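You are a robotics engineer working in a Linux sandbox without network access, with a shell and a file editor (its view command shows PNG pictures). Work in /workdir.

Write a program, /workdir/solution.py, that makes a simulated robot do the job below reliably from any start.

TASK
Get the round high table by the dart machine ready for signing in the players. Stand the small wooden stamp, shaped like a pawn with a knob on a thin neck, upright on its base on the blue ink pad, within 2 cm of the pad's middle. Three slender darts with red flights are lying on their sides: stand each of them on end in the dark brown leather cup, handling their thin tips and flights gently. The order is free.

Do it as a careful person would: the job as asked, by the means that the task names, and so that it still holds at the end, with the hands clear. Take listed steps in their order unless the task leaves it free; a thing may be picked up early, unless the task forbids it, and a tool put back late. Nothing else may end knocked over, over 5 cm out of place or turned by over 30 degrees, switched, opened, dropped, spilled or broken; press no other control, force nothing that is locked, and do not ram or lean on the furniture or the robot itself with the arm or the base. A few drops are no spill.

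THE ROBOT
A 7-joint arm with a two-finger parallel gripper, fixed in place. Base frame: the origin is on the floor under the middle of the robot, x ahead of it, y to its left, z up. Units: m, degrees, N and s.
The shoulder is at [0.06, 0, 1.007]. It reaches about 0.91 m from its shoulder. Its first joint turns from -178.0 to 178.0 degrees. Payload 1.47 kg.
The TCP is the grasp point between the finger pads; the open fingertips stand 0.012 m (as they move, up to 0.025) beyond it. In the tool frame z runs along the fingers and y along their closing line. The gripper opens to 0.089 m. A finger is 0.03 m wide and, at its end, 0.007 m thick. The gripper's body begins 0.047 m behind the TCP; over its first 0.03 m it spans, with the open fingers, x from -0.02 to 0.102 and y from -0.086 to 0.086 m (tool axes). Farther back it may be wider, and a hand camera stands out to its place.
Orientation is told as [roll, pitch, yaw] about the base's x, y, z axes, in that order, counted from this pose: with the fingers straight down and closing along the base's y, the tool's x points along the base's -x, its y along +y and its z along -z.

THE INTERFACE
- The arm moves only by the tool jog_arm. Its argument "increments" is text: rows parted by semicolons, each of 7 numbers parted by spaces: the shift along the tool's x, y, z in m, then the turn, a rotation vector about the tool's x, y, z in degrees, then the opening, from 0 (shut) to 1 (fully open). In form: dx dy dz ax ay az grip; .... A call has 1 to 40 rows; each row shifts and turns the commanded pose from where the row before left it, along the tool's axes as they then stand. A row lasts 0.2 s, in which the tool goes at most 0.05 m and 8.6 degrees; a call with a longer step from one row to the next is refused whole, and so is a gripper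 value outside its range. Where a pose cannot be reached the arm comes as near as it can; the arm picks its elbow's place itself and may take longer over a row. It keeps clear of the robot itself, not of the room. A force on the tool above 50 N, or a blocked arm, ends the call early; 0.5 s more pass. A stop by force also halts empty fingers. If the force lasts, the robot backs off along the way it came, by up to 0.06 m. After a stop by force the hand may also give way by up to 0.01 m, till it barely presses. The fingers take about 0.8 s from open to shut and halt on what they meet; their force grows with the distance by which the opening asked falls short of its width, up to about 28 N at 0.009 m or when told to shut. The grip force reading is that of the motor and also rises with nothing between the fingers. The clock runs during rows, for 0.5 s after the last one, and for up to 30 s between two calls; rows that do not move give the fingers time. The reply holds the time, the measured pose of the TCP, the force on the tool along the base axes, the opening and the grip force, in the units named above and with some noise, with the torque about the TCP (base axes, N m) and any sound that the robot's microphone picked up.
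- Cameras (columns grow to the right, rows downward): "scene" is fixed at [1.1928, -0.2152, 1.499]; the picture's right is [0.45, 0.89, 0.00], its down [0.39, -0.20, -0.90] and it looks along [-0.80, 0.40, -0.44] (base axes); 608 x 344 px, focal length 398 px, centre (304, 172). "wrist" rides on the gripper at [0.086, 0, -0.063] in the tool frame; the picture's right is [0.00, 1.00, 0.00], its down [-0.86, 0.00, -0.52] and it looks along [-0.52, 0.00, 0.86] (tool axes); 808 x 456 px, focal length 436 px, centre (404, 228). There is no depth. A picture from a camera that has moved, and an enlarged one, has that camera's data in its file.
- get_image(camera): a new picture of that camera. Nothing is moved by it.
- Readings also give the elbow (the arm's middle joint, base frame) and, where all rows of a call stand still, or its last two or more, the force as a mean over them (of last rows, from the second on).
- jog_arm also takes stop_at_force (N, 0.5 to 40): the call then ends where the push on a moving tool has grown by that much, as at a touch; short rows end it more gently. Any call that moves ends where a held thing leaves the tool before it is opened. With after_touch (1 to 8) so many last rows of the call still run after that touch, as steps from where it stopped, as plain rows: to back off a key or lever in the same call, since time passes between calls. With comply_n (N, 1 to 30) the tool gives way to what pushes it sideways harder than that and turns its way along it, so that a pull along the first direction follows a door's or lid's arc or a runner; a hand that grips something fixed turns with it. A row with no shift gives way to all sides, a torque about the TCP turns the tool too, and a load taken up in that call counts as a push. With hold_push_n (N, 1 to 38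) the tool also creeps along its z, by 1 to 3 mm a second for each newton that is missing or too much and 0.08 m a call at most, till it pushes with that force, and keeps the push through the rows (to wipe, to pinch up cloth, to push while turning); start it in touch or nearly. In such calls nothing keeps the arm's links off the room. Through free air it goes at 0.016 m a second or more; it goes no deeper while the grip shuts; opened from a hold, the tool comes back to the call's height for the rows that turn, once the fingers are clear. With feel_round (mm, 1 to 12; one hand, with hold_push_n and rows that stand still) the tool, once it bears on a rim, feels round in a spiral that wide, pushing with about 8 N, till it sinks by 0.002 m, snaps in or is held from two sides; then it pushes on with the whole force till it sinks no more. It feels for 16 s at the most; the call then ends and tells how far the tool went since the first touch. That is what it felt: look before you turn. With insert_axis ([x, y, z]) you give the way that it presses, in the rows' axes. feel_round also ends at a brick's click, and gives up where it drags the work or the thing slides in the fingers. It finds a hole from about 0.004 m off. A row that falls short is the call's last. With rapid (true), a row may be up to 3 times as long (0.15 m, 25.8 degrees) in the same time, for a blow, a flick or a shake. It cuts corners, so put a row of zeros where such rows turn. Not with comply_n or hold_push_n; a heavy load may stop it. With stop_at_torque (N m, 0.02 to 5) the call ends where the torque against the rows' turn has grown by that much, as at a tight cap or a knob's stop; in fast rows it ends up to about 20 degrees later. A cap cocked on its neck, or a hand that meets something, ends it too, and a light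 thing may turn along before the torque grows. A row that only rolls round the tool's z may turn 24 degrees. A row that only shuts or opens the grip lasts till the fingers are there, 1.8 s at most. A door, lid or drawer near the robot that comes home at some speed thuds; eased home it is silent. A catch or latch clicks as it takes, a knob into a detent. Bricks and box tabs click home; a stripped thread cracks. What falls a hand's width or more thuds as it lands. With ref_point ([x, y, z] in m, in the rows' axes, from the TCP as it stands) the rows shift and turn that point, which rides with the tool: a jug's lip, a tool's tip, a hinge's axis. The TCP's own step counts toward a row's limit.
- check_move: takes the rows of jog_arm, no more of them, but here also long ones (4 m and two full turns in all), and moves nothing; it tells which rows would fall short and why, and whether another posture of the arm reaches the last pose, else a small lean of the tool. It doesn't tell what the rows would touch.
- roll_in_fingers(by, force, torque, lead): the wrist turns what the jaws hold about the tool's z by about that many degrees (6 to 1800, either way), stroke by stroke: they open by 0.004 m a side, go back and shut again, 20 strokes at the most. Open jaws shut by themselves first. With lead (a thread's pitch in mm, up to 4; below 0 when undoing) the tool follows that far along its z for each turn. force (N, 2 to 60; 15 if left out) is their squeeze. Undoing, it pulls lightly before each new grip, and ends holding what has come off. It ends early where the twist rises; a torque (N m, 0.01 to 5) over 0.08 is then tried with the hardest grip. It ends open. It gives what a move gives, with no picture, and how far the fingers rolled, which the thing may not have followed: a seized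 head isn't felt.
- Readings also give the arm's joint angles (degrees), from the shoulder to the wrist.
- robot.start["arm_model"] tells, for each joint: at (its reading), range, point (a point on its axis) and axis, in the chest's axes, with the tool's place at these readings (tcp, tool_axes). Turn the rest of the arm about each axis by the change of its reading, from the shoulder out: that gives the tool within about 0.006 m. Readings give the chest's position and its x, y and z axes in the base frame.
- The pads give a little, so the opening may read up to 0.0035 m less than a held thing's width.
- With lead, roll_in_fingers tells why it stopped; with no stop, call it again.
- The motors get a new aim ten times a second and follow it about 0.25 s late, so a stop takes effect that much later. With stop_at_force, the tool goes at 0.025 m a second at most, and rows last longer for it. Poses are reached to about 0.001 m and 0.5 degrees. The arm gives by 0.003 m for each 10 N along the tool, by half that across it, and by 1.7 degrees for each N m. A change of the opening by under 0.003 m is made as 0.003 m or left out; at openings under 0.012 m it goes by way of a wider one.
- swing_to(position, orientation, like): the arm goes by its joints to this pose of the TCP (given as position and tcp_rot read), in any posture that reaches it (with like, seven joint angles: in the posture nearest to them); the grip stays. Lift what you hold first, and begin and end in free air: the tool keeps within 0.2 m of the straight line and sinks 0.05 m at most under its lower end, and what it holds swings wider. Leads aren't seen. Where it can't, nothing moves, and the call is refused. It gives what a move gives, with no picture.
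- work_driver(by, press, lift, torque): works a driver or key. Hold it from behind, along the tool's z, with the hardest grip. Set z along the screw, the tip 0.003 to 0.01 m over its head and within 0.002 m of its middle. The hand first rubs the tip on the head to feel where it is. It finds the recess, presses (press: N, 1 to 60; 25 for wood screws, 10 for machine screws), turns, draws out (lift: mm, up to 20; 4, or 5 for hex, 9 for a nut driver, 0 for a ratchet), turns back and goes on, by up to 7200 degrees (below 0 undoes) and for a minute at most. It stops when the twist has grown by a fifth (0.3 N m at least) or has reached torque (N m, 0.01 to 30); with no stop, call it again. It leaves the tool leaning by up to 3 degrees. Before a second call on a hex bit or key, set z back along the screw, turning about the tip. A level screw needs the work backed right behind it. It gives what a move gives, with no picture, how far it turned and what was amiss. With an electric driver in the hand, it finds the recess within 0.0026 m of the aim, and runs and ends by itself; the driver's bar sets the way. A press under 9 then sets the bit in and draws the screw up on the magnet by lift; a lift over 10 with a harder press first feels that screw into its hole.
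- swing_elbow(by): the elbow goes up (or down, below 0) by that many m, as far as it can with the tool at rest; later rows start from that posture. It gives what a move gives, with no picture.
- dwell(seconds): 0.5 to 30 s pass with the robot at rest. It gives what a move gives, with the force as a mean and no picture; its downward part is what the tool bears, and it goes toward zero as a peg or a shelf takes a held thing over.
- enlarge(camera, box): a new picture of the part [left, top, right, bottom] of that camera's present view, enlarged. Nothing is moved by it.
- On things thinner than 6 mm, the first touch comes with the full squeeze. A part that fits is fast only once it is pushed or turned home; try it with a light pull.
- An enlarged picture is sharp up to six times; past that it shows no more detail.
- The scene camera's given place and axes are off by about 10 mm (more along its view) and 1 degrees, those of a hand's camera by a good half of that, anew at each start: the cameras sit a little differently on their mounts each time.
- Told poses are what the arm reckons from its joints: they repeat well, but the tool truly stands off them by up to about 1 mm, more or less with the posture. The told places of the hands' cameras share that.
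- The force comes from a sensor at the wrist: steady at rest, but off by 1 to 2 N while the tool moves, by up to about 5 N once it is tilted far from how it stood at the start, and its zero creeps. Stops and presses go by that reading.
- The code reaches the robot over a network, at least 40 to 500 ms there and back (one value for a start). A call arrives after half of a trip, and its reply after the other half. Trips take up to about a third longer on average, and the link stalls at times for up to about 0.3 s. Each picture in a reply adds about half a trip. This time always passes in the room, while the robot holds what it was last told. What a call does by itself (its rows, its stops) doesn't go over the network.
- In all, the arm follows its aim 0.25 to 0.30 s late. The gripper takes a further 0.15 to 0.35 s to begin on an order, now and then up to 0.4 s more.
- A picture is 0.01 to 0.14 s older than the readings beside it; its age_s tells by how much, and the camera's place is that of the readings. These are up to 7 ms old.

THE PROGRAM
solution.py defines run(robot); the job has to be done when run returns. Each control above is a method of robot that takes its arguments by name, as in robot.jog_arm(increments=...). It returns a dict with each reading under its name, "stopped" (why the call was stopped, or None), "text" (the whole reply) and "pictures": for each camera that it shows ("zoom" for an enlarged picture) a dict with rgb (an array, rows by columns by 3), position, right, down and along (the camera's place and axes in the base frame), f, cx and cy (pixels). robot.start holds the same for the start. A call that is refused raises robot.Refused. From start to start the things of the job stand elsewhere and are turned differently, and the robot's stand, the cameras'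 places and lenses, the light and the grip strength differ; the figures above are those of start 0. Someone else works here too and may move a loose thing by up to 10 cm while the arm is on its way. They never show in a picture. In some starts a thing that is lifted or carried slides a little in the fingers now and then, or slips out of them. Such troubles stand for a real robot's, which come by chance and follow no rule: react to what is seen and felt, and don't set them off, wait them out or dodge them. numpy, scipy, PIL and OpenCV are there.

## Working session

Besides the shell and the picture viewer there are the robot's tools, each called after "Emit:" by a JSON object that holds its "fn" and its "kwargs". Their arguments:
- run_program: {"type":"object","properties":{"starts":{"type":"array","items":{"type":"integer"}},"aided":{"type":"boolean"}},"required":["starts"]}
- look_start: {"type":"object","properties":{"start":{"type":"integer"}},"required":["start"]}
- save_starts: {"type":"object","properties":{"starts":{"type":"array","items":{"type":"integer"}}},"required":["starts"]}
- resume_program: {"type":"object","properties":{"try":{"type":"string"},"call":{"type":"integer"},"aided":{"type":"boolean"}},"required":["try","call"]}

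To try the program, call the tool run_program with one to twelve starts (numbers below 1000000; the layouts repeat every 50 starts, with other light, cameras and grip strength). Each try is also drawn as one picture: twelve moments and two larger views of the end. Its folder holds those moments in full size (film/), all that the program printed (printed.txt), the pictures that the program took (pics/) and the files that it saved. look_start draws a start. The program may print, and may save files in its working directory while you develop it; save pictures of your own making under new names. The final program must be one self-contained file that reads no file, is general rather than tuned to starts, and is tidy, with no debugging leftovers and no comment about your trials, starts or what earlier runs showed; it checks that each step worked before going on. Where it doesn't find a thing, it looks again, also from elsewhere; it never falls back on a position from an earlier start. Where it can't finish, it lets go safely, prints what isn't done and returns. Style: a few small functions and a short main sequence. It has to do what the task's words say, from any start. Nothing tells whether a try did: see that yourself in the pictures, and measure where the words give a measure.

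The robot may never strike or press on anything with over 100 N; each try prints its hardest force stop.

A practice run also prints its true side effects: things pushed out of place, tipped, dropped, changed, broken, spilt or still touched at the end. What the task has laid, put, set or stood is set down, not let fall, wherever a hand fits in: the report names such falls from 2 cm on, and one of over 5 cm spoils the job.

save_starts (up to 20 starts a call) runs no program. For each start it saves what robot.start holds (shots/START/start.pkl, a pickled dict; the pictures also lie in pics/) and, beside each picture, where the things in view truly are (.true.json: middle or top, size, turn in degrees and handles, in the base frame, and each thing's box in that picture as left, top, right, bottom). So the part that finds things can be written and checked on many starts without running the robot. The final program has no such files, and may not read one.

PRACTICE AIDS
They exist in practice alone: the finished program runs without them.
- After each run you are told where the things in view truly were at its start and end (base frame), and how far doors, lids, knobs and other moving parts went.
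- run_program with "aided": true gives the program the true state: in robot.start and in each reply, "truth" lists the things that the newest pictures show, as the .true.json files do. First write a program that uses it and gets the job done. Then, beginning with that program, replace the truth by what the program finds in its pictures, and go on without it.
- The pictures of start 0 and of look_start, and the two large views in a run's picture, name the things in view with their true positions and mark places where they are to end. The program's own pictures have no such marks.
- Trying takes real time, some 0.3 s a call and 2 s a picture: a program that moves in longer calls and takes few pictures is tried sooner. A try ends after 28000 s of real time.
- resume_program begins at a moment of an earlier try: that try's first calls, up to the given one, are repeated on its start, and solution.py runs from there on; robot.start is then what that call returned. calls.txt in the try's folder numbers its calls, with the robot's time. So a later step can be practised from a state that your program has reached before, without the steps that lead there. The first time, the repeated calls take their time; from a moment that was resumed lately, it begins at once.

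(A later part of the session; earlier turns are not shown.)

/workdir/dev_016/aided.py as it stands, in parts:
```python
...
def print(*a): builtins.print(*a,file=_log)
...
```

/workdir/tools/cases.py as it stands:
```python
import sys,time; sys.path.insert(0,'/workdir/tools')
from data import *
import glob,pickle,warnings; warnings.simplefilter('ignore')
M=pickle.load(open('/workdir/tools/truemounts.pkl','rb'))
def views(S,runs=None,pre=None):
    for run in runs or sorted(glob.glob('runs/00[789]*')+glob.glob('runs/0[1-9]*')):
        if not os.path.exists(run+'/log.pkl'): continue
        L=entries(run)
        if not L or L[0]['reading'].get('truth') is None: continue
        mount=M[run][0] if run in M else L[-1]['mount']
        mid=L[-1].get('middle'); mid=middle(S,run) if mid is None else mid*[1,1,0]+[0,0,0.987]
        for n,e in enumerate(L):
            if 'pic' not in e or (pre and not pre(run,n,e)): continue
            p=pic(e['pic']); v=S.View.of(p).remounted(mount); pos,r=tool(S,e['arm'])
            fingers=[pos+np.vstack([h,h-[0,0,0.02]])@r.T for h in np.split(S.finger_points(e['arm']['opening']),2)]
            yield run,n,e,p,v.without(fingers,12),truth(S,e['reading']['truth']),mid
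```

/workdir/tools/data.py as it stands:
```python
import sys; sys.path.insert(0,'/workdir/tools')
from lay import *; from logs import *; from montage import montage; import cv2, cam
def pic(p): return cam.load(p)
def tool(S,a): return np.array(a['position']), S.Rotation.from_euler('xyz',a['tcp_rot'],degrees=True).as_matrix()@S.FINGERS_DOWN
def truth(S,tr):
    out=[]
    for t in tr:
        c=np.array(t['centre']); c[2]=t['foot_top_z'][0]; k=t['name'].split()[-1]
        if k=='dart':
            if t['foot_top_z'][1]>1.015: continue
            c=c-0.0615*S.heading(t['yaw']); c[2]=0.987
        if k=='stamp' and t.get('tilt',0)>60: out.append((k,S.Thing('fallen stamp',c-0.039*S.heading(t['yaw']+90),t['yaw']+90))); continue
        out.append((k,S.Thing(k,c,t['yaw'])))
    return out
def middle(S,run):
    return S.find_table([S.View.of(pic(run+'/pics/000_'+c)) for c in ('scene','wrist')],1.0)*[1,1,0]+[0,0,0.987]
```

```bash
cd /workdir; cat tools/pp.py; cat dev/p3_see.py
```

```text
from data import *
import glob
run=sys.argv[1]; calls=[l.split() for l in open(run+'/calls.txt')]
imgs=[int(c[0]) for c in calls if c[-1]=='get_image']; pics=sorted(glob.glob(run+'/pics/*_wrist.png'))[1:]
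want=list(map(int,sys.argv[2:])); ims=[(255*(cv2.imread(pics[imgs.index(w)])/255.)**0.8).astype(np.uint8) for w in want]
montage(ims,'view/m.png',2 if len(ims)<7 else 3,1.0 if len(ims)<7 else 0.7,[str(w) for w in want])


# ---------------------------------------------------------------- pictures

RED, YELLOW, BLUE, DARK, NOT_WOOD = range(5)


def colour_cues(rgb):
    """For each pixel, how much it looks like a flight, like brass or pale wood, ink, the cup, and unlike the table."""
    red, green, blue = cv2.split(cv2.GaussianBlur(np.array(rgb, np.float32), (0, 0), 0.7))
    wood = (red > 1.25 * green) & (green > 1.25 * blue) & (red < 2.5 * green) & (red > 30)
    level = 90.0
    if wood.sum() > 3000:  # the table's wood sets the brightness and evens out the colour cast
        level, green = np.median(red[wood]), green * np.median((red + blue)[wood] / (2 * green[wood]))
    bright, off_wood = np.max([red, green, blue], axis=0), red + blue - 2 * green
    scale = np.maximum(bright, 0.6 * level) + 10
    around = cv2.morphologyEx(green, cv2.MORPH_OPEN, np.ones((41, 41)))
    shine = (green - around) / (np.maximum(around, 0.6 * level) + 10) - 0.7
    glint = (red > 240) & (blue > 170) & (red > blue + 10) & (shine > 0.3)
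    halo = 12 * cv2.GaussianBlur(np.float32(glint), (0, 0), 6)  # a glint tints what is round it

    flight = np.minimum(red - green, off_wood) / (np.maximum(bright, level) + 10) / 0.6
    brass = np.maximum(np.minimum(green - blue, -off_wood) / scale / 0.3 - halo, shine)
    ink = (blue - np.maximum(red, green)) / scale / 0.5
    dark = np.log(level / (bright + 3)) / 2.2
    lit_leather = np.minimum(1 - (green - blue) / (0.25 * bright + 4), 3 * dark).clip(0, 0.6) - 3 * ink.clip(0)
    not_wood = (0.27 - np.log((red + 6) / (np.maximum(green, blue) + 6))) / 0.24
    cues = [cue.clip(0, 1).astype(np.float32) for cue in (flight, brass, ink, np.maximum(dark, lit_leather), not_wood)]
    cues[DARK][ndimage.binary_dilation(cues[RED] > 0.5, iterations=3)] = np.nan  # flights cover the cup's rim
    return cues


@dataclass
class View:
    """A picture with its camera: the columns of `axes` are right, down and along. Hidden pixels are nan."""
    cues: list
    position: np.ndarray
    axes: np.ndarray
    focal: float
    middle: np.ndarray

    @classmethod
    def of(cls, picture):
        axes = Rotation.from_matrix(np.column_stack([picture[k] for k in ("right", "down", "along")])).as_matrix()
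        return cls(colour_cues(picture["rgb"]), np.array(picture["position"], float), axes,
                   picture["f"], np.array([picture["cx"], picture["cy"]]) - 0.5)

    def remounted(self, mount):
        """The view as it truly is, if the camera is shifted by mount[:3] and turned by mount[3:6] on its mount."""
        axes = self.axes @ Rotation.from_rotvec(mount[3:6]).as_matrix()
        return replace(self, position=self.position + self.axes @ mount[:3], axes=axes)

    def pixels(self, points):
        local = (points - self.position) @ self.axes
        return (self.middle + self.focal * local[..., :2] / local[..., 2:].clip(1e-4)).clip(-9999, 9999)

    def on_level(self, pixels, height):
        rays = np.insert((pixels - self.middle) / self.focal, 2, 1, -1) @ self.axes.T
        return self.position + rays * (np.asarray(height)[..., None] - self.position[2]) / rays[..., 2:]

    def steepness(self, points):
        return unit(self.position - points)[..., 2]

    def sample(self, cue, points):
        where = self.pixels(points).astype(np.float32).reshape(len(points), -1, 2)
        return cv2.remap(self.cues[cue], where, None, cv2.INTER_LINEAR, borderValue=np.nan).reshape(points.shape[:-1])

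    def without(self, parts, margin):
        """The view with the hull of each set of points hidden."""
        mask = np.zeros(self.cues[0].shape, np.uint8)
        for points, thickness in product(parts, (cv2.FILLED, 2 * margin)):
            cv2.drawContours(mask, [cv2.convexHull(self.pixels(points).astype(np.int32))], 0, 1, thickness)
        return replace(self, cues=[np.where(mask, np.float32("nan"), cue) for cue in self.cues])


def level_grid(middle, half, pitch):
    steps = np.arange(-round(half / pitch), round(half / pitch) + 1) * pitch
    return middle + np.stack([*np.meshgrid(steps, steps), np.zeros((len(steps),) * 2)], -1)


def find_table(views, height):
    """Middle of the disc of wood within the arm's reach."""
    grid = level_grid(height * UP, 1.2, 0.008)
    radius = level_distance(level_grid(np.zeros(3), TABLE_RADIUS + 0.06, 0.008), 0)
    disc = np.select([radius < TABLE_RADIUS, radius < TABLE_RADIUS + 0.06], [1.0, -1.0])
    wood = sum(np.nan_to_num(1 - 2 * view.sample(NOT_WOOD, grid)) for view in views)
    score = cv2.filter2D(wood, -1, disc, borderType=cv2.BORDER_CONSTANT) * (level_distance(grid, 0) < 0.95)
    return grid[np.unravel_index(score.argmax(), score.shape)]


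@dataclass
class Outline:
    """An edge that shows in one cue, in the thing's axes: its points where it faces the camera, and where not."""
    cue: int
    near: np.ndarray
    far: np.ndarray
    normals: np.ndarray
    weights: tuple = (0.5, 0.5, -0.5, -0.5)  # of the cue across the edge, from inside to outside

    @classmethod
    def box(cls, cue, rear, front, half, low, high):
        corners = np.array([(rear, -half, 0), (front, -half, 0), (front, half, 0), (rear, half, 0)])
        sides = [np.linspace(a, b, int(np.linalg.norm(b - a) / 0.005) + 3)[1:-1]
                 for a, b in zip(corners, np.roll(corners, -1, 0))]
        normals = heading(np.repeat([-90.0, 0, 90, 180], list(map(len, sides))))
        return cls(cue, np.vstack(sides) + low * UP, np.vstack(sides) + high * UP, normals)

    @classmethod
    def ring(cls, cue, inner, outer, height):
        normals = heading(np.arange(0.0, 360, 8))
        return cls(cue, inner * normals + height * UP, outer * normals + height * UP, normals)

    def steps(self, view, places, yaws, width=0.003):
        """For many poses, at each point of the edge: by how much the cue is stronger inside than outside."""
        spin = turn(UP, yaws).transpose(0, 2, 1)
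        near, far, normals = places[:, None] + self.near @ spin, places[:, None] + self.far @ spin, self.normals @ spin
        points = np.where(((view.position - far) * normals).sum(-1, keepdims=True) > 0, near, far)
        offsets = np.linspace(-width, width, 4)
        return view.sample(self.cue, points[:, :, None] + normals[:, :, None] * offsets[:, None]) @ self.weights

    def inside(self):
        centre = self.far.mean(0)
        return np.vstack([centre + share * (self.far - centre) for share in (0.3, 0.6, 0.8)])


@dataclass
class Pattern:
    """How a thing looks. It is known by its first two outlines; any others help to place it."""
    shape: str
    outlines: list
    yaws: np.ndarray
    in_sight: float  # least share of an outline that is not hidden
    clear: float  # least product of the contrast at the edge and the cue's strength inside

    centre = property(lambda self: self.outlines[0].far.mean(0))
    size = property(lambda self: np.ptp(self.outlines[0].far[:, :2], axis=0))

    def blobs(self, view, middle):
        """Places over the table where the first cue is strongest over about its outline's area."""
        grid = level_grid(middle + self.centre[2] * UP, TABLE_RADIUS + 0.02, 0.003)
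        width = self.size.min()
        strength = cv2.GaussianBlur(np.nan_to_num(view.sample(self.outlines[0].cue, grid)), (0, 0), width / 0.009)
        peaks = (strength == ndimage.maximum_filter(strength, int(width / 0.003))) & (strength > 0.15)
        peaks &= (level_distance(grid, middle) < TABLE_RADIUS + 0.02 - width / 1.6) & (view.steepness(grid) > 0.55)
        return grid[peaks][np.argsort(-strength[peaks])[:6]]

    def fit(self, view, blob, yaws):
        """How well the first outline suits the picture at the best pose near a blob, and the thing in that pose."""
        span = self.size.max() / 3
        shifts = np.linspace(-span, span, 2 * int(span / 0.0045) + 1)
        poses = np.array(list(product(shifts, shifts, yaws)))  # along the thing, across it, yaw
        nudges = np.array(list(product((0, -0.002, 0.002, -0.005, 0.005), (0, -0.002, 0.002), (0, -2, 2))))
        for size in (1, 1, 1, 0.5, 0.5, 0.25, 0.25, 0.12, 0.06):
            places = blob + np.einsum("nij,nj->ni", turn(UP, poses[:, 2]), poses * [1, 1, 0] - self.centre)
            width = 0.003 if size > 0.5 else 0.0016
            steps = [outline.steps(view, places, poses[:, 2], width) for outline in self.outlines]
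            scores = np.array([np.nan_to_num(each).mean(1) for each in steps])
            best = scores.sum(0).argmax()
            thing, poses = Thing(self.shape, places[best], poses[best, 2]), poses[best] + size * nudges
        plainness = view.steepness(blob) * self.share(view, thing) + 1e-3
        thing.doubt = np.linalg.norm(view.position - blob) / plainness ** 2
        return scores[0, best], thing

    def share(self, view, thing):
        return min(np.isfinite(view.sample(RED, thing.spots(outline.far))).mean() for outline in self.outlines[:2])

    def suits(self, view, thing, average=np.median):
        for outline in self.outlines[:2]:
            steps = outline.steps(view, thing.place[None], np.array([thing.yaw]))
            inside = view.sample(outline.cue, thing.spots(outline.inside()))
            steps, inside = steps[np.isfinite(steps)], inside[np.isfinite(inside)]
            if min(len(steps), len(inside)) < 8 or average(steps) * inside.mean() < self.clear:
                return False
        return self.share(view, thing) >= self.in_sight

    def matches(self, view, table):
        """What the view shows of this pattern, with scores. A thing seen against the pad is sought on top of it."""
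        for blob in self.blobs(view, table.middle):
            score, thing = self.fit(view, blob, self.yaws)
            centres = thing.spots(np.array([outline.far.mean(0) for outline in self.outlines[:2]]))
            raised = view.on_level(view.pixels(centres), centres[:, 2] + PAD_HEIGHT)
            if thing.kind in ("stamp", "dart") and table.on_pad(raised):
                score, thing = self.fit(view, raised[0], self.yaws)
            on_table = level_distance(thing.place, table.middle) < TABLE_RADIUS + 0.015
            if on_table and thing.doubt < 1.1 and self.suits(view, thing):
                yield score, thing


FLIGHT = Outline.box(RED, SHAFT_END, DART_END, FLIGHT_HALF, DART_AXIS, DART_AXIS)
BARREL = Outline.box(YELLOW, 0, BARREL_END, 0.0045, DART_AXIS, DART_AXIS)
SHAFT = Outline.box(NOT_WOOD, BARREL_END, SHAFT_END, 0.0018, DART_AXIS, DART_AXIS)
POINT = Outline.box(NOT_WOOD, -0.018, 0, 0.0012, DART_AXIS, DART_AXIS)
INK = Outline.box(BLUE, -0.045, 0.045, 0.030, PAD_HEIGHT, PAD_HEIGHT)
RIM = [Outline.ring(DARK, CUP_INSIDE, far_side, CUP_HEIGHT) for far_side in (CUP_RADIUS - 0.0005, CUP_INSIDE)]
BASE_SIDE = Outline.box(YELLOW, 0.005, 0.023, 0.031, 0.002, 0.032)
RUBBER = Outline.box(BLUE, 0, 0.005, 0.030, 0.031, 0.031)
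NECK = replace(Outline.box(BLUE, 0.026, 0.042, 0.007, 0.016, 0.016), weights=(-1, -1, 0.5, 0.5))  # it hides the ink
PATTERNS = {pattern.shape: pattern for pattern in [
    Pattern("cup", RIM, np.zeros(1), 0.75, 0.09),
    Pattern("pad", [INK], np.arange(0.0, 180, 9), 0.5, 0.08),
    Pattern("dart", [FLIGHT, BARREL, SHAFT, POINT], np.arange(0.0, 360, 4), 0.6, 0.05),
    Pattern("stamp", [Outline.box(YELLOW, -0.031, 0.031, 0.016, 0.005, 0.022)], np.arange(0.0, 180, 10), 0.75, 0.09),
    Pattern("fallen stamp", [BASE_SIDE, RUBBER, NECK], np.arange(0.0, 360, 12), 0.75, 0.05),
    Pattern("token", [Outline.ring(YELLOW, 0.013, 0.013, 0.002)], np.zeros(1), 0.95, 0.55)]}


def seek(kind, view, table):
    """The things of this kind that a view shows, the best match first."""
    patterns = [pattern for pattern in PATTERNS.values() if pattern.shape.endswith(kind)]
    found = [pair for pattern in patterns for pair in pattern.matches(view, table)]
    return [thing for _, thing in sorted(found, key=lambda pair: -pair[0])]


def sightings(view, table):
    """What a view shows; it is noted on the table as well."""
    found = []
    for kind in ("cup", "pad", "dart", "dart", "stamp", "token"):  # twice, for darts whose flights touch
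        things = seek(kind, view, table)[:DARTS if kind == "dart" else 1]
        found += things
        for thing in things:
            table.note(thing)
            if kind in ("dart", "stamp"):  # what is explained must not pass for something else of that colour
                outlines = PATTERNS[thing.shape].outlines
                view = view.without([thing.spots(np.vstack([each.near, each.far])) for each in outlines], 2)
    return found
```

```bash
cd /workdir; for s in 942962 645044 697154; do echo == $s; awk '{c=substr($4,1,1); printf "%s%s", (NR%50==1? "\n" $1 ": ":""), (c=="g"?"I":c)}' runs/017_start$s/calls.txt | head -10; echo; done
```

```text
== 942962

1: sssIsIssIssIssIssIsIssIsIsjIjIjjjjsIjjjjsjIsIsIsIs
51: sjIjIjjjjjssjIsIsIsIsjIjIjjjjsssjjjsssjIsIsIsIsjIj
101: IjjjjssIjIjjjjjjsssIsIsIsIsjIjIjjjjssjjjsjIsIsIsIs
151: jIjsjIsIsIsIsjIjsjIsIsIsIsjIjsjIsIsIsIsjIjsjIsIsIs
201: IsjIjsjIsIsIsIsjIjsjIsIsIsIsjIjsjIsIsIsIsjIjsjIsIs
251: IsIsjIjsjIsIsIsIsjIjsjIsIsIsIsjIjsjIsIsIsIsjIjsjIs
301: IsIsIsjIjsjIsIsIsIsjIjsjIsIsIsIsjIjsjIsIsIsIsjIjsj
351: IsIsIsIsjIjsjIsIsIsIsjIjsjIsIsIsIsjIjsjIsIsIsIsjIj
401: sjIsIsIsIsjIjsjIsIsIsIsjIjsjIsIsIsIsjIjsjIsIsIsIsj

== 645044

1: sssIsIssIssIssIssIsIssIsIsIsjIjIjjjjsIjjjjsjIsIsIs
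51: IsIssjIjIjjjjsssssjjjsssjIsIsIsIsIsjIjIjjjjsssIjIj
101: jjjjjssIsIsIsIsIsjIjIjjjjjsjIsIsIsIsIsIsIsIsjIjIjj
151: jjssjjjsjIsIsIsIsIssjIjIjjjjssIjIjjjjjjsssIsIsIsIs
201: sjIjIjjjjjssjIsIsIsIsIssjIjIjjjjsjjjssjIsIsIsIsIsj
251: IjIjjjjsssIjIjjjjjjssIsIsIsIsI
== 697154

1: sssIsIssIssIssIssIsIssIsIsjIjIjjjjsIjjjjsjIsIssIsI
51: sIsIsjIjIjjjjssIjIjjjjjjssIsIssIsIsIsIsjIjIjjjjsss
101: jjjsssjIsIssIsIsIsIssjIjIjjjjssIjIjjjjjjsssIsIssIs
151: IsIsIsjIjIjjjjjsjIsIssIsIsIsIsjIjIjjjjssIjIjjjjjjs
201: sIsIssIsIsIsI
```

```bash
cd /workdir; for s in 942962 645044 697154; do echo == $s; grep get_image runs/017_start$s/calls.txt | awk '{printf "%s ",$1}' | cut -c1-420; echo; done; cd tools; cd ..; PYTHONPATH=tools python tools/replay.py runs/017_start942962 50 53 55 64 66 70
```

```text
== 942962
4 6 9 12 15 18 20 23 25 28 30 36 43 45 47 49 53 55 64 66 68 70 73 75 90 92 94 96 99 101 108 110 120 122 124 126 129 131 143 145 147 149 152 156 158 160 162 165 169 171 173 175 178 182 184 186 188 191 195 197 199 201 204 208 210 212 214 217 221 223 225 227 230 234 236 238 240 243 247 249 251 253 256 260 262 264 266 269 273 275 277 279 282 286 288 290 292 295 299 301 303 305 308 312 314 316 318 321 325 327 329 331 334 

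== 645044
4 6 9 12 15 18 20 23 25 27 30 32 38 45 47 49 51 53 57 59 76 78 80 82 84 87 89 97 99 108 110 112 114 116 119 121 129 131 133 135 137 139 141 143 146 148 160 162 164 166 168 172 174 181 183 193 195 197 199 203 205 214 216 218 220 222 226 228 240 242 244 246 248 251 253 261 263 272 274 276 278 280 

== 697154
4 6 9 12 15 18 20 23 25 28 30 36 43 45 48 50 52 54 57 59 66 68 77 79 82 84 86 88 91 93 108 110 113 115 117 119 123 125 132 134 144 146 149 151 153 155 158 160 168 170 173 175 177 179 182 184 191 193 202 204 207 209 211 213 
Traceback (most recent call last):
  File "/workdir/tools/replay.py", line 1, in <module>
    from data import *
  File "/workdir/tools/data.py", line 2, in <module>
    from lay import *; from logs import *; from montage import montage; import cv2, cam
                                           ^^^^^^^^^^^^^^^^^^^^^^^^^^^
  File "/workdir/tools/montage.py", line 1, in <module>
    import sys, cv2, numpy as np
ModuleNotFoundError: No module named 'cv2'
```

```bash
cd /workdir; echo $PYTHONPATH; python tools/replay.py runs/017_start942962 47 53 55 64 66 68
```

```text
[-0.0028004   0.00312325 -0.00265941  0.00400379  0.00082199 -0.00089585] [0.592      0.24       0.98718613]
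47 pad [0.601 0.357 0.987] 149 0.28
47 dart [0.728 0.231 0.987] 230 0.57
47 dart [0.703 0.32  0.987] 307 0.55
47 stamp [0.601 0.358 1.   ] 28 0.25
47 token [0.711 0.429 0.987] 4 0.39
53 cup [0.608 0.052 0.987] -1 0.4
53 dart [0.734 0.153 0.987] 307 0.33
55 dart [0.659 0.093 0.987] 322 0.58
64 cup [0.607 0.054 0.987] -3 0.5
64 pad [0.599 0.358 0.987] 149 0.74
64 dart [0.656 0.096 0.987] 323 0.81
64 stamp [0.598 0.359 1.   ] 30 0.91
66 pad [0.601 0.355 0.987] 149 0.79
66 dart [0.726 0.231 0.987] 230 0.49
66 dart [0.7   0.319 0.987] 308 0.47
66 stamp [0.598 0.359 1.   ] 30 0.45
66 token [0.708 0.428 0.987] -2 0.52
68 pad [0.602 0.357 0.987] 150 0.28
68 dart [0.728 0.231 0.987] 230 0.57
68 dart [0.703 0.32  0.987] 307 0.55
68 stamp [0.601 0.358 1.   ] 28 0.25
68 token [0.711 0.429 0.987] 1 0.39
```

View /workdir/view/m.png

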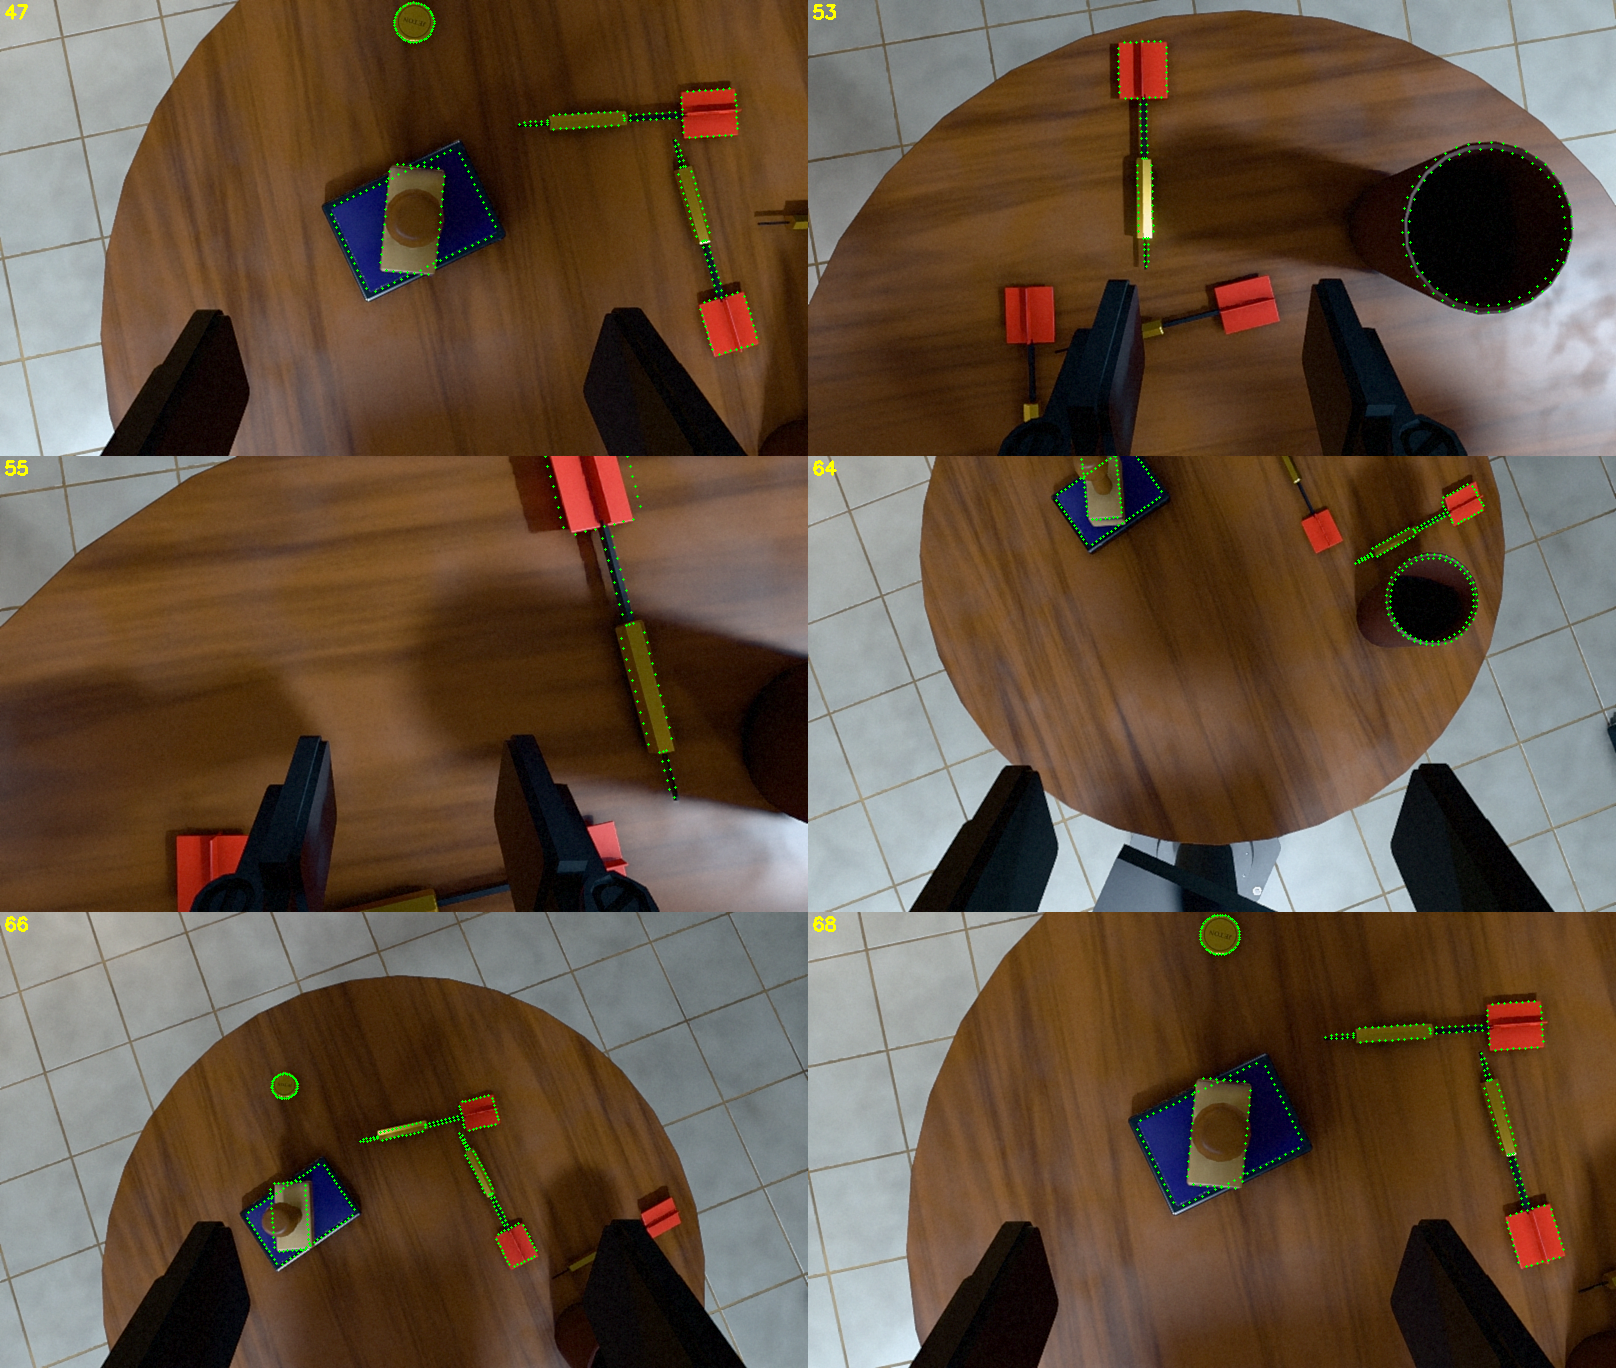

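```bash
cd /workdir; python tools/replay.py runs/017_start645044 119 121 131 203 205 216; cp view/m.png view/m1.png; python tools/replay.py runs/017_start697154 158 160 170 173; cp view/m.png view/m2.png
```

```text
[-0.00450954 -0.00153814 -0.00293605 -0.00437739  0.01327192 -0.00779509] [0.6        0.24       0.98645815]
119 dart [0.655 0.157 0.986] 229 0.34
121 dart [0.653 0.158 0.986] 230 0.79
131 dart [0.773 0.243 0.986] 229 0.48
131 token [0.638 0.355 0.986] -5 0.46
203 dart [0.771 0.243 0.986] 229 0.3
203 token [0.639 0.356 0.986] 0 0.4
205 dart [0.772 0.244 0.986] 229 0.72
216 dart [0.763 0.242 0.986] 228 0.48
216 token [0.638 0.355 0.986] -3 0.46
[ 0.00044537 -0.00333922 -0.008932   -0.00125694  0.00168656 -0.00010248] [0.592      0.24       0.98749998]
158 dart [0.772 0.326 0.987] 218 0.29
158 token [0.6   0.496 0.987] 4 0.6
160 dart [0.761 0.355 0.987] 220 0.23
170 dart [0.734 0.411 0.987] 231 0.45
170 token [0.6   0.496 0.987] -7 0.63
```

View /workdir/view/m1.png

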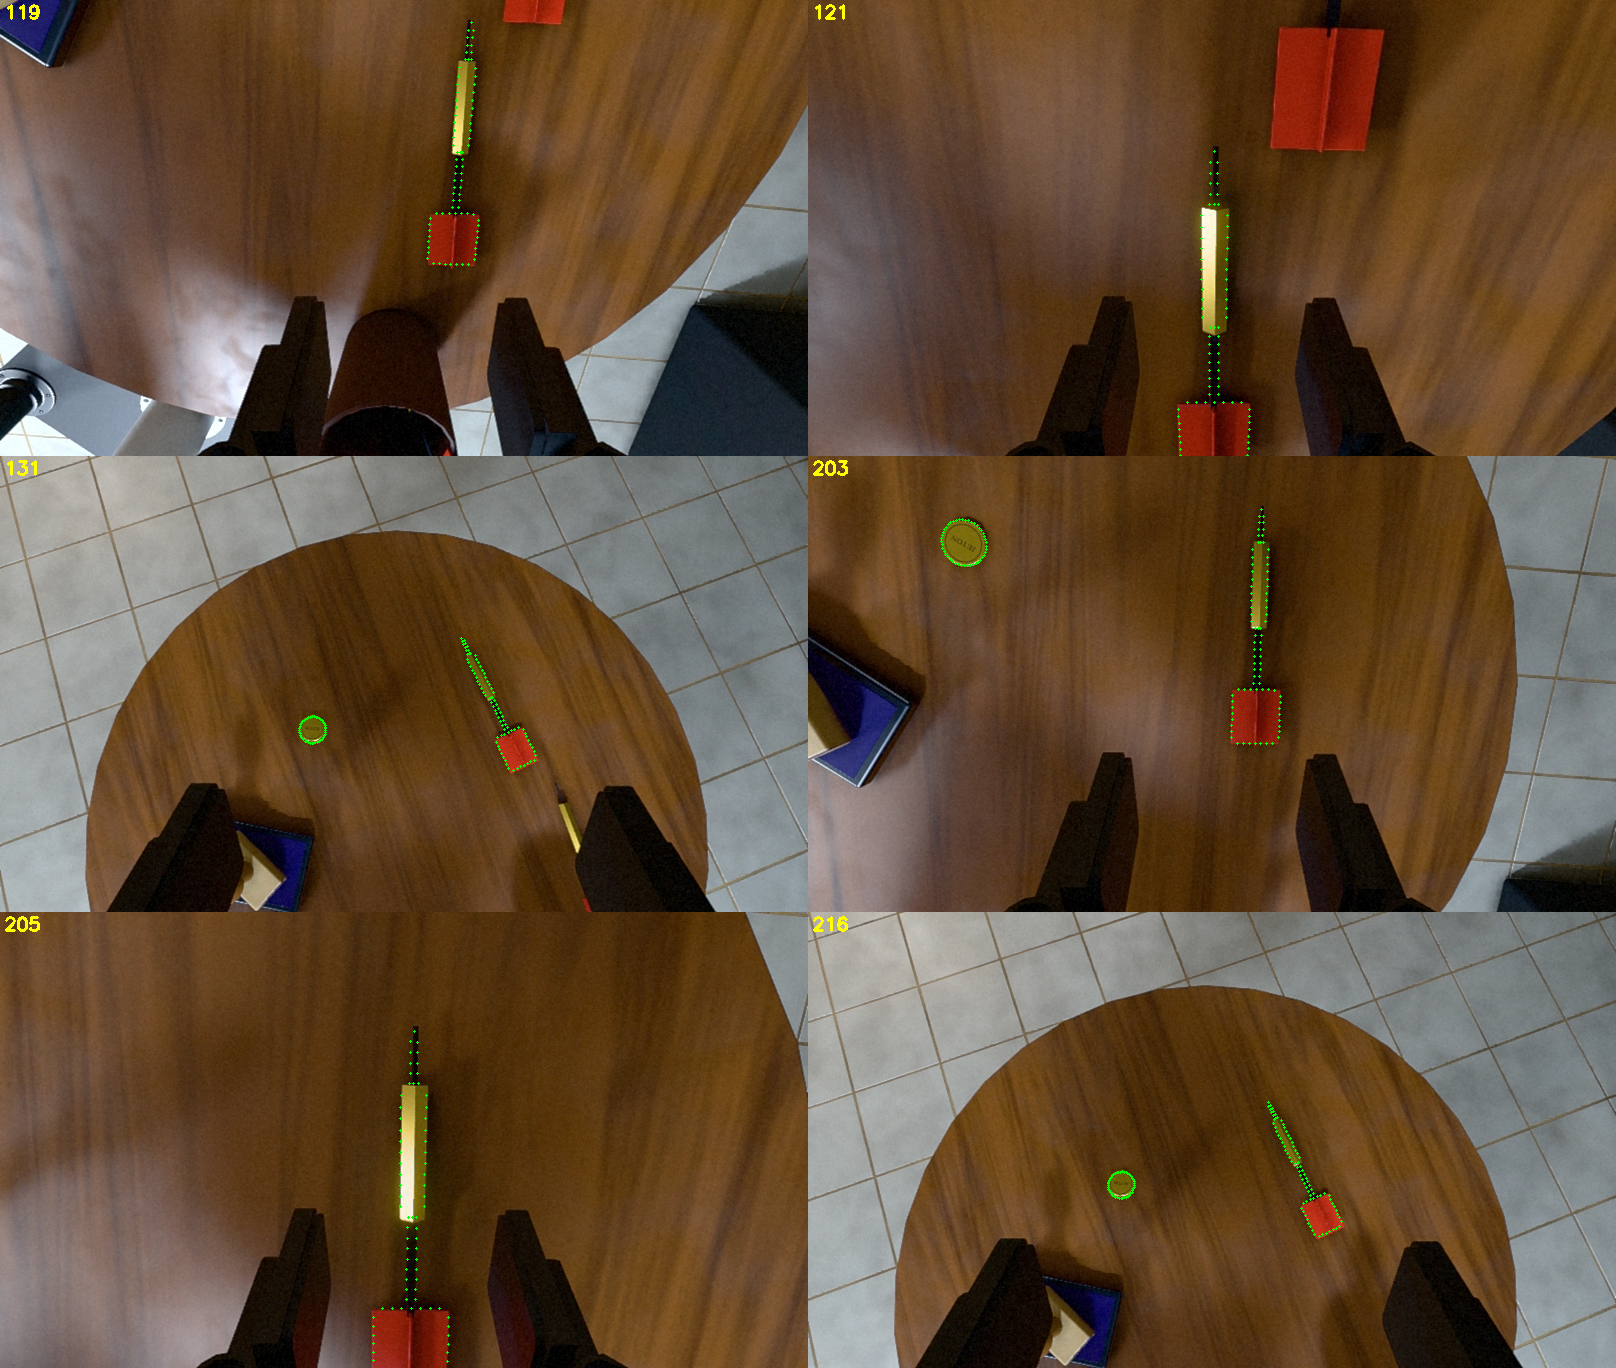

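View /workdir/view/m2.png

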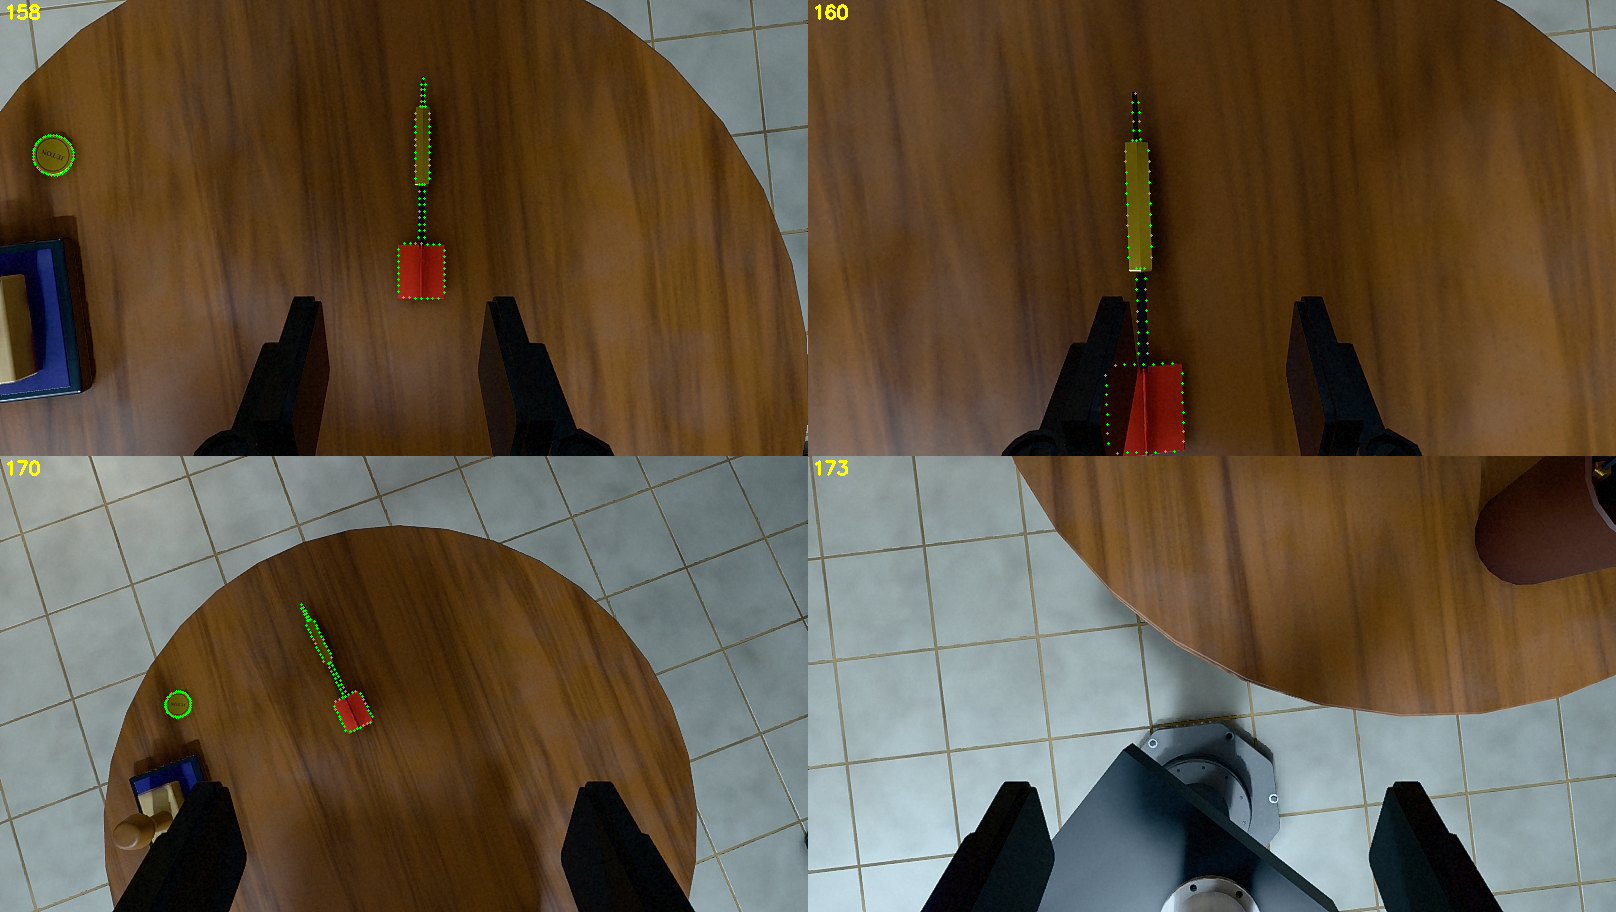

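```bash
cd /workdir; python tools/replay.py runs/017_start645044 129 133 137 139 141 143 146 | grep dart; cat dev/debug.py | head -70; ls runs/*/log.txt | wc -l; sed -n 1,60p runs/016_start46/log.txt | cut -c1-200
```

```text
129 dart [0.675 0.106 0.986] 224 0.58
133 dart [0.772 0.243 0.986] 228 0.25
137 dart [0.771 0.243 0.986] 229 0.25
139 dart [0.675 0.105 0.986] 223 0.32
141 dart [0.674 0.105 0.986] 224 0.42
143 dart [0.674 0.104 0.986] 223 0.48
146 dart [0.675 0.105 0.986] 223 0.3


# ================================================================ debugging harness
import pickle, builtins, time
_log=open('log.txt','w',buffering=1); _L=[]; _S={}
def log(*a): builtins.print(*a,file=_log)
def print(*a): log('PRINT',*a); builtins.print(*a)
def _truth(tr):
    out=[]
    for t in tr or []:
        c=np.array(t['centre']); c[2]=t['foot_top_z'][0]; k=t['name'].split()[-1]
        if k=='dart': c=c-0.0615*heading(t['yaw'])
        out.append((Thing(k,c,t['yaw']),t))
    return out
class Spy:
    def __init__(s,r): s._r=r; s.start=r.start; s.Refused=r.Refused; s.n=0
    def __getattr__(s,n):
        def f(**kw):
            s.n+=1
            try: l=getattr(s._r,n)(**kw)
            except s.Refused as e: log('      REFUSED',n,str(e)[:150]); raise
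            if n=='get_image':
                _S['truth']=l.get('truth'); arm=_S['arm']
                _L.append(dict(tag='look',call=s.n,reading={k:v for k,v in l.items() if k not in('pictures','text')},arm={k:v for k,v in arm.reading.items() if k not in('pictures','text')},load=arm.load,mount=_S['eye'].mount,middle=_S.get('middle')))
                pickle.dump(_L,open('log.pkl','wb')); log('   pic',len(_L)-1,'call',s.n)
            if n in('jog_arm','swing_to'):
                s.line=f"{s.n} {n[:3]} t{l['time']} {l['position']} F{l['force']} o{l['opening']} q{np.round(l['joint angles']).astype(int).tolist()} {(l['stopped'] or '')[:60]}"
                s.line+=''.join(' '+x[:60] for x in l['text'].split('\n') if 'sound' in x or 'heard' in x or 'short' in x)
            return l
        return f
def _wrap(owner,name,before=None,after=None):
    g=globals(); old=g[name] if owner is None else getattr(owner,name)
    def f(*a,**k):
        if before: before(*a,**k)
        r=old(*a,**k)
        if after: after(r,*a,**k)
        return r
    g.__setitem__(name,f) if owner is None else setattr(owner,name,f)
def _note(s,reading,position,rot):
    p=np.array(reading['position']); log('     ',s.robot.line,'err',np.round(1000*(p-position),1))
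_wrap(Arm,'note',_note)
_wrap(Arm,'__init__',lambda s,r:_S.__setitem__('arm',s)); _wrap(Eye,'__init__',lambda s,r:_S.__setitem__('eye',s))
def _seen(r,kind,view,table):
    _S['middle']=table.middle.copy()
    if _S.get('cal') or not r: return
    parts=[]
    for th in r:
        c=th.mark; ts=[t for t,_ in _truth(_S.get('truth')) if t.kind==th.kind]
        txt='%s[%.3f %.3f %.0f d%.2f]'%(th.shape,*th.place[:2],th.yaw,th.doubt)
        if ts:
            t=min(ts,key=lambda t:level_distance(t.mark,c)); e=level_distance(t.mark,c)*1000
            txt+='e%.1f'%e+('!!' if e>6 else '')
        parts.append(txt)
    log('    seen',' '.join(parts))
_wrap(None,'seek',None,_seen)
def _conf(r,s,t,th):
    ts=[x for x,_ in _truth(_S.get('truth')) if x.kind==th.kind]
    log('    confirm',th.shape,th.place.round(3),round(th.yaw),'d%.2f'%th.doubt,'e%.1f'%(1000*min([level_distance(x.mark,th.mark) for x in ts]+[9])))
_wrap(Eye,'confirm',None,_conf)
def _cal(r,s,table): _S['cal']=False; log('CAL',(s.mount[:3]*1000).round(1),np.degrees(s.mount[3:]).round(2),table.middle.round(4))
_wrap(Eye,'calibrate',lambda *a:_S.__setitem__('cal',True),_cal)
_wrap(Eye,'survey',lambda *a:log('SURVEY'),lambda r,s,t:log('TABLE',[x.shape for x in t.things],'in_cup',t.in_cup,'flights',len(t.flights),'stands',t.stamp_stands(),'cpu %.0f'%time.process_time()))
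_wrap(None,'take_dart',lambda a,e,t,d,g:log('TAKE DART',d.place.round(3),round(d.yaw),np.round(g,3)))
_wrap(None,'take_stamp',lambda a,e,t,s,r:log('TAKE STAMP',s.place.round(3),s.shape,r[:,2].round(2)))
_wrap(None,'choose_cup_side',None,lambda r,a,t:log('CUP SIDE',r,[x.round(4) for x in cup_stages(t,a.load,r)[1:]]))
for _n in ('lay_dart_anew','set_stamp_on_pad','put_back','leave_cup'): _wrap(None,_n,lambda *a,_n=_n:log(_n.upper()))
_run=run
def run(robot):
    try: _run(Spy(robot))
    except Exception:
55
      1 swi t1.7 [0.2636, 0.2514, 1.3287] F[0.2, -0.2, 0.1] o0.0887 q[51, -17, 0, 73, 0, 114, -79]  err [0.3 0.4 0. ]
      2 swi t3.7 [0.3468, 0.2371, 1.3351] F[0.4, -0.4, 0.1] o0.0887 q[40, -19, -1, 79, 1, 99, -41]  err [ 0.4 -0.1 -0.1]
      3 swi t5.7 [0.4298, 0.2234, 1.341] F[0.3, -0.5, 0.1] o0.0887 q[30, -18, 1, 84, 0, 84, 0]  err [ 0.2 -0.1 -0.6]
   pic 0 call 4
      5 swi t8.3 [0.6024, 0.3276, 1.3294] F[0.0, -0.6, 0.0] o0.0887 q[29, 13, 2, 58, 0, 68, 0]  err [ 0.6 -0.   0.1]
   pic 1 call 6
      7 swi t12.7 [0.5628, 0.3315, 1.2656] F[0.3, -0.5, 0.0] o0.0887 q[29, 15, 2, 57, 7, 83, -46]  err [ 0.3 -0.1 -0.3]
      8 swi t14.9 [0.5232, 0.3353, 1.2026] F[-0.1, -0.4, 0.3] o0.0887 q[28, 19, 2, 58, 15, 95, -93]  err [-0.   0.3  0.6]
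   pic 2 call 9
      10 swi t17.7 [0.4991, 0.3095, 1.1897] F[0.2, -0.4, 0.3] o0.0887 q[31, -10, 2, 102, 8, 58, -46]  err [-0.3  0.3 -0. ]
      11 swi t19.9 [0.4754, 0.2827, 1.1773] F[0.3, -1.0, -0.2] o0.0887 q[34, -27, 0, 132, 1, 25, -1]  err [-0.4 -0.2 -0.2]
   pic 3 call 12
      13 swi t22.8 [0.5084, 0.2959, 1.1895] F[0.1, -0.4, -0.1] o0.0887 q[34, -10, 1, 102, -6, 58, 45]  err [-0.1  0.5 -0.1]
      14 swi t25.0 [0.5416, 0.3077, 1.202] F[0.3, 0.0, 0.2] o0.0887 q[38, 19, 2, 58, -17, 95, 94]  err [-0.1 -0.2 -0. ]
   pic 4 call 15
CAL [  2.7  -1.8 -12.4] [-0.31  0.63  0.19] [0.592  0.312  0.9869]
SURVEY
      16 swi t39.9 [0.4926, 0.2664, 1.2657] F[0.1, -0.1, -0.1] o0.0887 q[31, -2, 4, 76, -9, 86, 48]  err [-0.2 -0.1  0.2]
      17 swi t42.0 [0.4445, 0.2254, 1.3289] F[0.1, -0.2, -0.1] o0.0887 q[32, -17, -1, 86, -1, 80, 1]  err [ 0.1 -0.   0.3]
   pic 5 call 18
    seen cup[0.378 0.241 -1 d0.40]e1.2
    seen pad[0.518 0.391 66 d0.52]e0.5
    seen dart[0.556 0.059 60 d0.53]e1.0 dart[0.629 0.349 228 d0.47]e2.3 dart[0.558 0.222 242 d0.50]e0.7
    seen stamp[0.417 0.431 46 d0.56]e1.1
      19 swi t45.4 [0.6182, 0.3273, 1.3164] F[0.3, -0.6, 0.1] o0.0887 q[31, 14, -1, 58, 0, 66, 0]  err [0.1 0.  0.2]
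   pic 6 call 20
    seen pad[0.517 0.390 65 d0.81]e1.4
    seen dart[0.629 0.353 229 d0.48]e0.3
      21 swi t49.2 [0.3897, 0.3996, 1.1609] F[0.2, -0.6, 0.3] o0.0887 q[48, -15, 2, 113, 1, 51, 0]  err [-1.1 -0.1  0.3]
   pic 7 call 22
    seen pad[0.519 0.391 66 d0.33]e0.5
    seen dart[0.633 0.350 228 d0.55]e1.4
    seen stamp[0.418 0.431 45 d0.26]e0.3 stamp[0.418 0.431 45 d0.26]e0.2
      23 swi t52.1 [0.3453, 0.2154, 1.2285] F[-0.1, -0.5, 0.2] o0.0887 q[36, -42, 0, 121, 1, 69, -1]  err [-0.1 -0.5 -0.1]
   pic 8 call 24
    seen cup[0.379 0.241 0 d0.26]e1.3
    seen dart[0.559 0.058 62 d0.63]e1.0 dart[0.558 0.222 243 d0.48]e1.4
    seen stamp[0.418 0.431 46 d0.76]e0.1
TABLE ['pad', 'dart', 'dart', 'dart', 'stamp', 'cup'] in_cup 0 flights 0 stands False cpu 17
TAKE STAMP [0.418 0.431 0.987] stamp [ 0.18  0.18 -0.97]
      25 swi t55.8 [0.3703, 0.3778, 1.1934] F[0.5, -0.3, 0.1] o0.0887 q[50, -7, 2, 91, -2, 81, 6]  err [0.1 0.9 0. ]
      26 jog t57.1 [0.3706, 0.3769, 1.1933] F[0.1, -0.2, 0.3] o0.0887 q[50, -7, 2, 92, -2, 80, 6]  err [ 0.4  0.  -0.1]
   pic 9 call 27
    confirm stamp [0.418 0.431 0.987] 45 d0.26 e0.3
      28 jog t59.9 [0.4019, 0.4155, 1.0829] F[0.1, -0.5, 0.0] o0.0887 q[49, 0, 2, 103, -2, 63, 7]  err [-0.2  0.1 -0.5]
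   pic 10 call 29
    confirm stamp [0.419 0.432 0.987] 45 d0.19 e1.3
      30 jog t62.7 [0.4173, 0.4302, 1.0554] F[0.3, -0.2, 0.3] o0.06 q[48, 4, 2, 102, -2, 59, 7]  err [-0.4 -0.2  0. ]
      31 jog t65.1 [0.4176, 0.4304, 1.0438] F[0.0, -0.2, 0.2] o0.06 q[48, 4, 2, 104, -2, 57, 7]  err [-0.1 -0.   0.4]
      32 jog t67.3 [0.4177, 0.4305, 1.0438] F[0.0, -0.2, 0.1] o0.0284 q[48, 4, 2, 104, -2, 57, 7]  err [-0.   0.1  0.4]
      33 jog t69.1 [0.4101, 0.4218, 1.0682] F[0.0, -0.3, -0.3] o0.0284 q[48, 2, 3, 103, -2, 60, 7]  err [ 0.   0.6 -0.2]
SET_STAMP_ON_PAD
      34 swi t70.8 [0.4931, 0.3598, 1.0912] F[0.3, -0.3, -0.2] o0.0284 q[41, 5, -2, 95, 4, 65, -13]  err [ 0.3  0.1 -0.2]
   pic 11 call 35
    confirm pad [0.519 0.392 0.987] 65 d0.19 e1.2
      36 jog t73.6 [0.5171, 0.3907, 1.091] F[0.0, -0.1, -0.3] o0.0284 q[41, 13, -2, 85, 3, 67, -12]  err [-0.4  0.1 -0.4]
      37 jog t78.8 [0.5179, 0.3902, 1.0558] F[0.1, -0.3, 1.0] o0.0284 q[41, 12, -2, 91, 4, 62, -12] stopped in row 21: the force on the tool changed by as much  err [ 0.4 -0.4 17.4]
      38 jog t80.6 [0.5179, 0.3902, 1.0558] F[0.1, -0.4, 0.4] o0.0597 q[41, 12, -2, 91, 4, 62, -12]  err [0. 0. 0.]
      39 jog t82.4 [0.5094, 0.3805, 1.104] F[0.1, -0.5, -0.2] o0.0597 q[40, 10, -1, 86, 3, 69, -12]  err [-0.2  0.2 -0.1]
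SURVEY
```

```bash
cd /workdir; cat > /tmp/t2.py <<'E'
import glob,re,collections
R=collections.defaultdict(list)
for f in sorted(glob.glob('runs/01*/log.txt')+glob.glob('runs/009*/log.txt')):
    L=open(f).read().split('\n')
    for i,l in enumerate(L):
        if l.startswith('TAKE DART'):
            g=re.findall(r'\[([^\]]*)\]',l)[-1].split(); g=[float(x) for x in g]
            os=[]
            for m in L[i+1:i+16]:
                if re.match(r'[A-Z]',m): break
                o=re.search(r' o([0-9.]+) ',m)
                if o: os.append(float(o.group(1)))
            if os and min(os)<0.015: R[(g[0],g[2] if g[0]==0.074 else -1)].append(round(1000*min(os),1))
for k,v in sorted(R.items()): print(k,len(v),sorted(collections.Counter(v).items()))
E
python /tmp/t2.py; cat tools/t_reg.py
```

```text
(0.012, -1) 2 [(9.0, 1), (9.2, 1)]
(0.03, -1) 96 [(0.0, 9), (0.8, 1), (3.0, 1), (3.7, 1), (6.3, 1), (8.6, 1), (8.7, 24), (8.8, 27), (8.9, 23), (9.0, 7), (9.6, 1)]
(0.062, -1) 3 [(0.0, 1), (3.6, 1), (3.7, 1)]
(0.074, 45.0) 34 [(0.0, 7), (3.4, 4), (3.5, 5), (3.6, 14), (3.7, 4)]
(0.074, 50.0) 113 [(0.0, 8), (3.4, 6), (3.5, 26), (3.6, 65), (3.7, 8)]
from cases import *
from collections import defaultdict
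from multiprocessing import Pool
S=build(['p1_arm','p2_table','p3_see'])
STEP=int(os.environ.get('STEP',1)); KEEP=set(open('/workdir/tools/keep.txt').read().split())
def one(run):
    out=[]
    for run,n,e,p,v,tr,mid in views(S,[run],lambda r,n,e:n%STEP==0 or r[6:].replace('_start','/')+':'+str(n) in KEEP):
        T=S.Table(mid,[S.replace(t,doubt=0.01) for k,t in tr if k=='pad'])
        if not T.things:
            L=entries(run); T.things=[S.replace(t,doubt=0.01) for x in L for k,t in truth(S,x['reading']['truth']) if k=='pad'][:1]
        load=e['load'] is not None
        kinds=['cup','pad','dart','stamp','token'] if not load else ['pad'] if len(e['load'])>9 else ['cup']
        seen=S.sightings(v,T) if not load else S.seek(kinds[0],v,T)[:1]
        c=lambda t:t.mark
        name=run[6:].replace('_start','/')+':'+str(n)
        for s in seen:
            ts=[t for k,t in tr if k==s.kind]; err=min([1000*S.level_distance(c(t),c(s)) for t in ts]+[999])
            out.append(('seen',s.shape,name,err,s.doubt,e['pic']))
        for k,t in tr:
            if k not in kinds: continue
            P=S.PATTERNS[t.shape]; sh=P.share(v,t); st=v.steepness(c(t)); d=np.linalg.norm(v.position-c(t))/(st*sh+1e-3)**2
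            if sh>0.9 and d<0.9 and st>0.6 and not any(s.kind==k and S.level_distance(c(s),c(t))<0.012 for s in seen): out.append(('miss',k,name,0,d,e['pic']))
    return out
if __name__=='__main__':
    runs=sorted(r for a in (sys.argv[1:] or ['00[789]','0[1-9]']) for r in glob.glob('runs/'+a+'*'))
    R=sum(Pool(2).map(one,runs,1),[]); pickle.dump(R,open('/tmp/reg.pkl','wb'))
    for k in S.PATTERNS:
        E=np.array([r[3] for r in R if r[:2]==('seen',k)])
        print(k,len(E),np.percentile(E,[50,90,99]).round(1) if len(E) else '','BAD',' '.join('%s(%.0f,%.2f)'%r[2:5] for r in R if r[:2]==('seen',k) and r[3]>7)[:700],'MISS',' '.join('%s(%.2f)'%(r[2],r[4]) for r in R if r[:2]==('miss',k))[:600])
```

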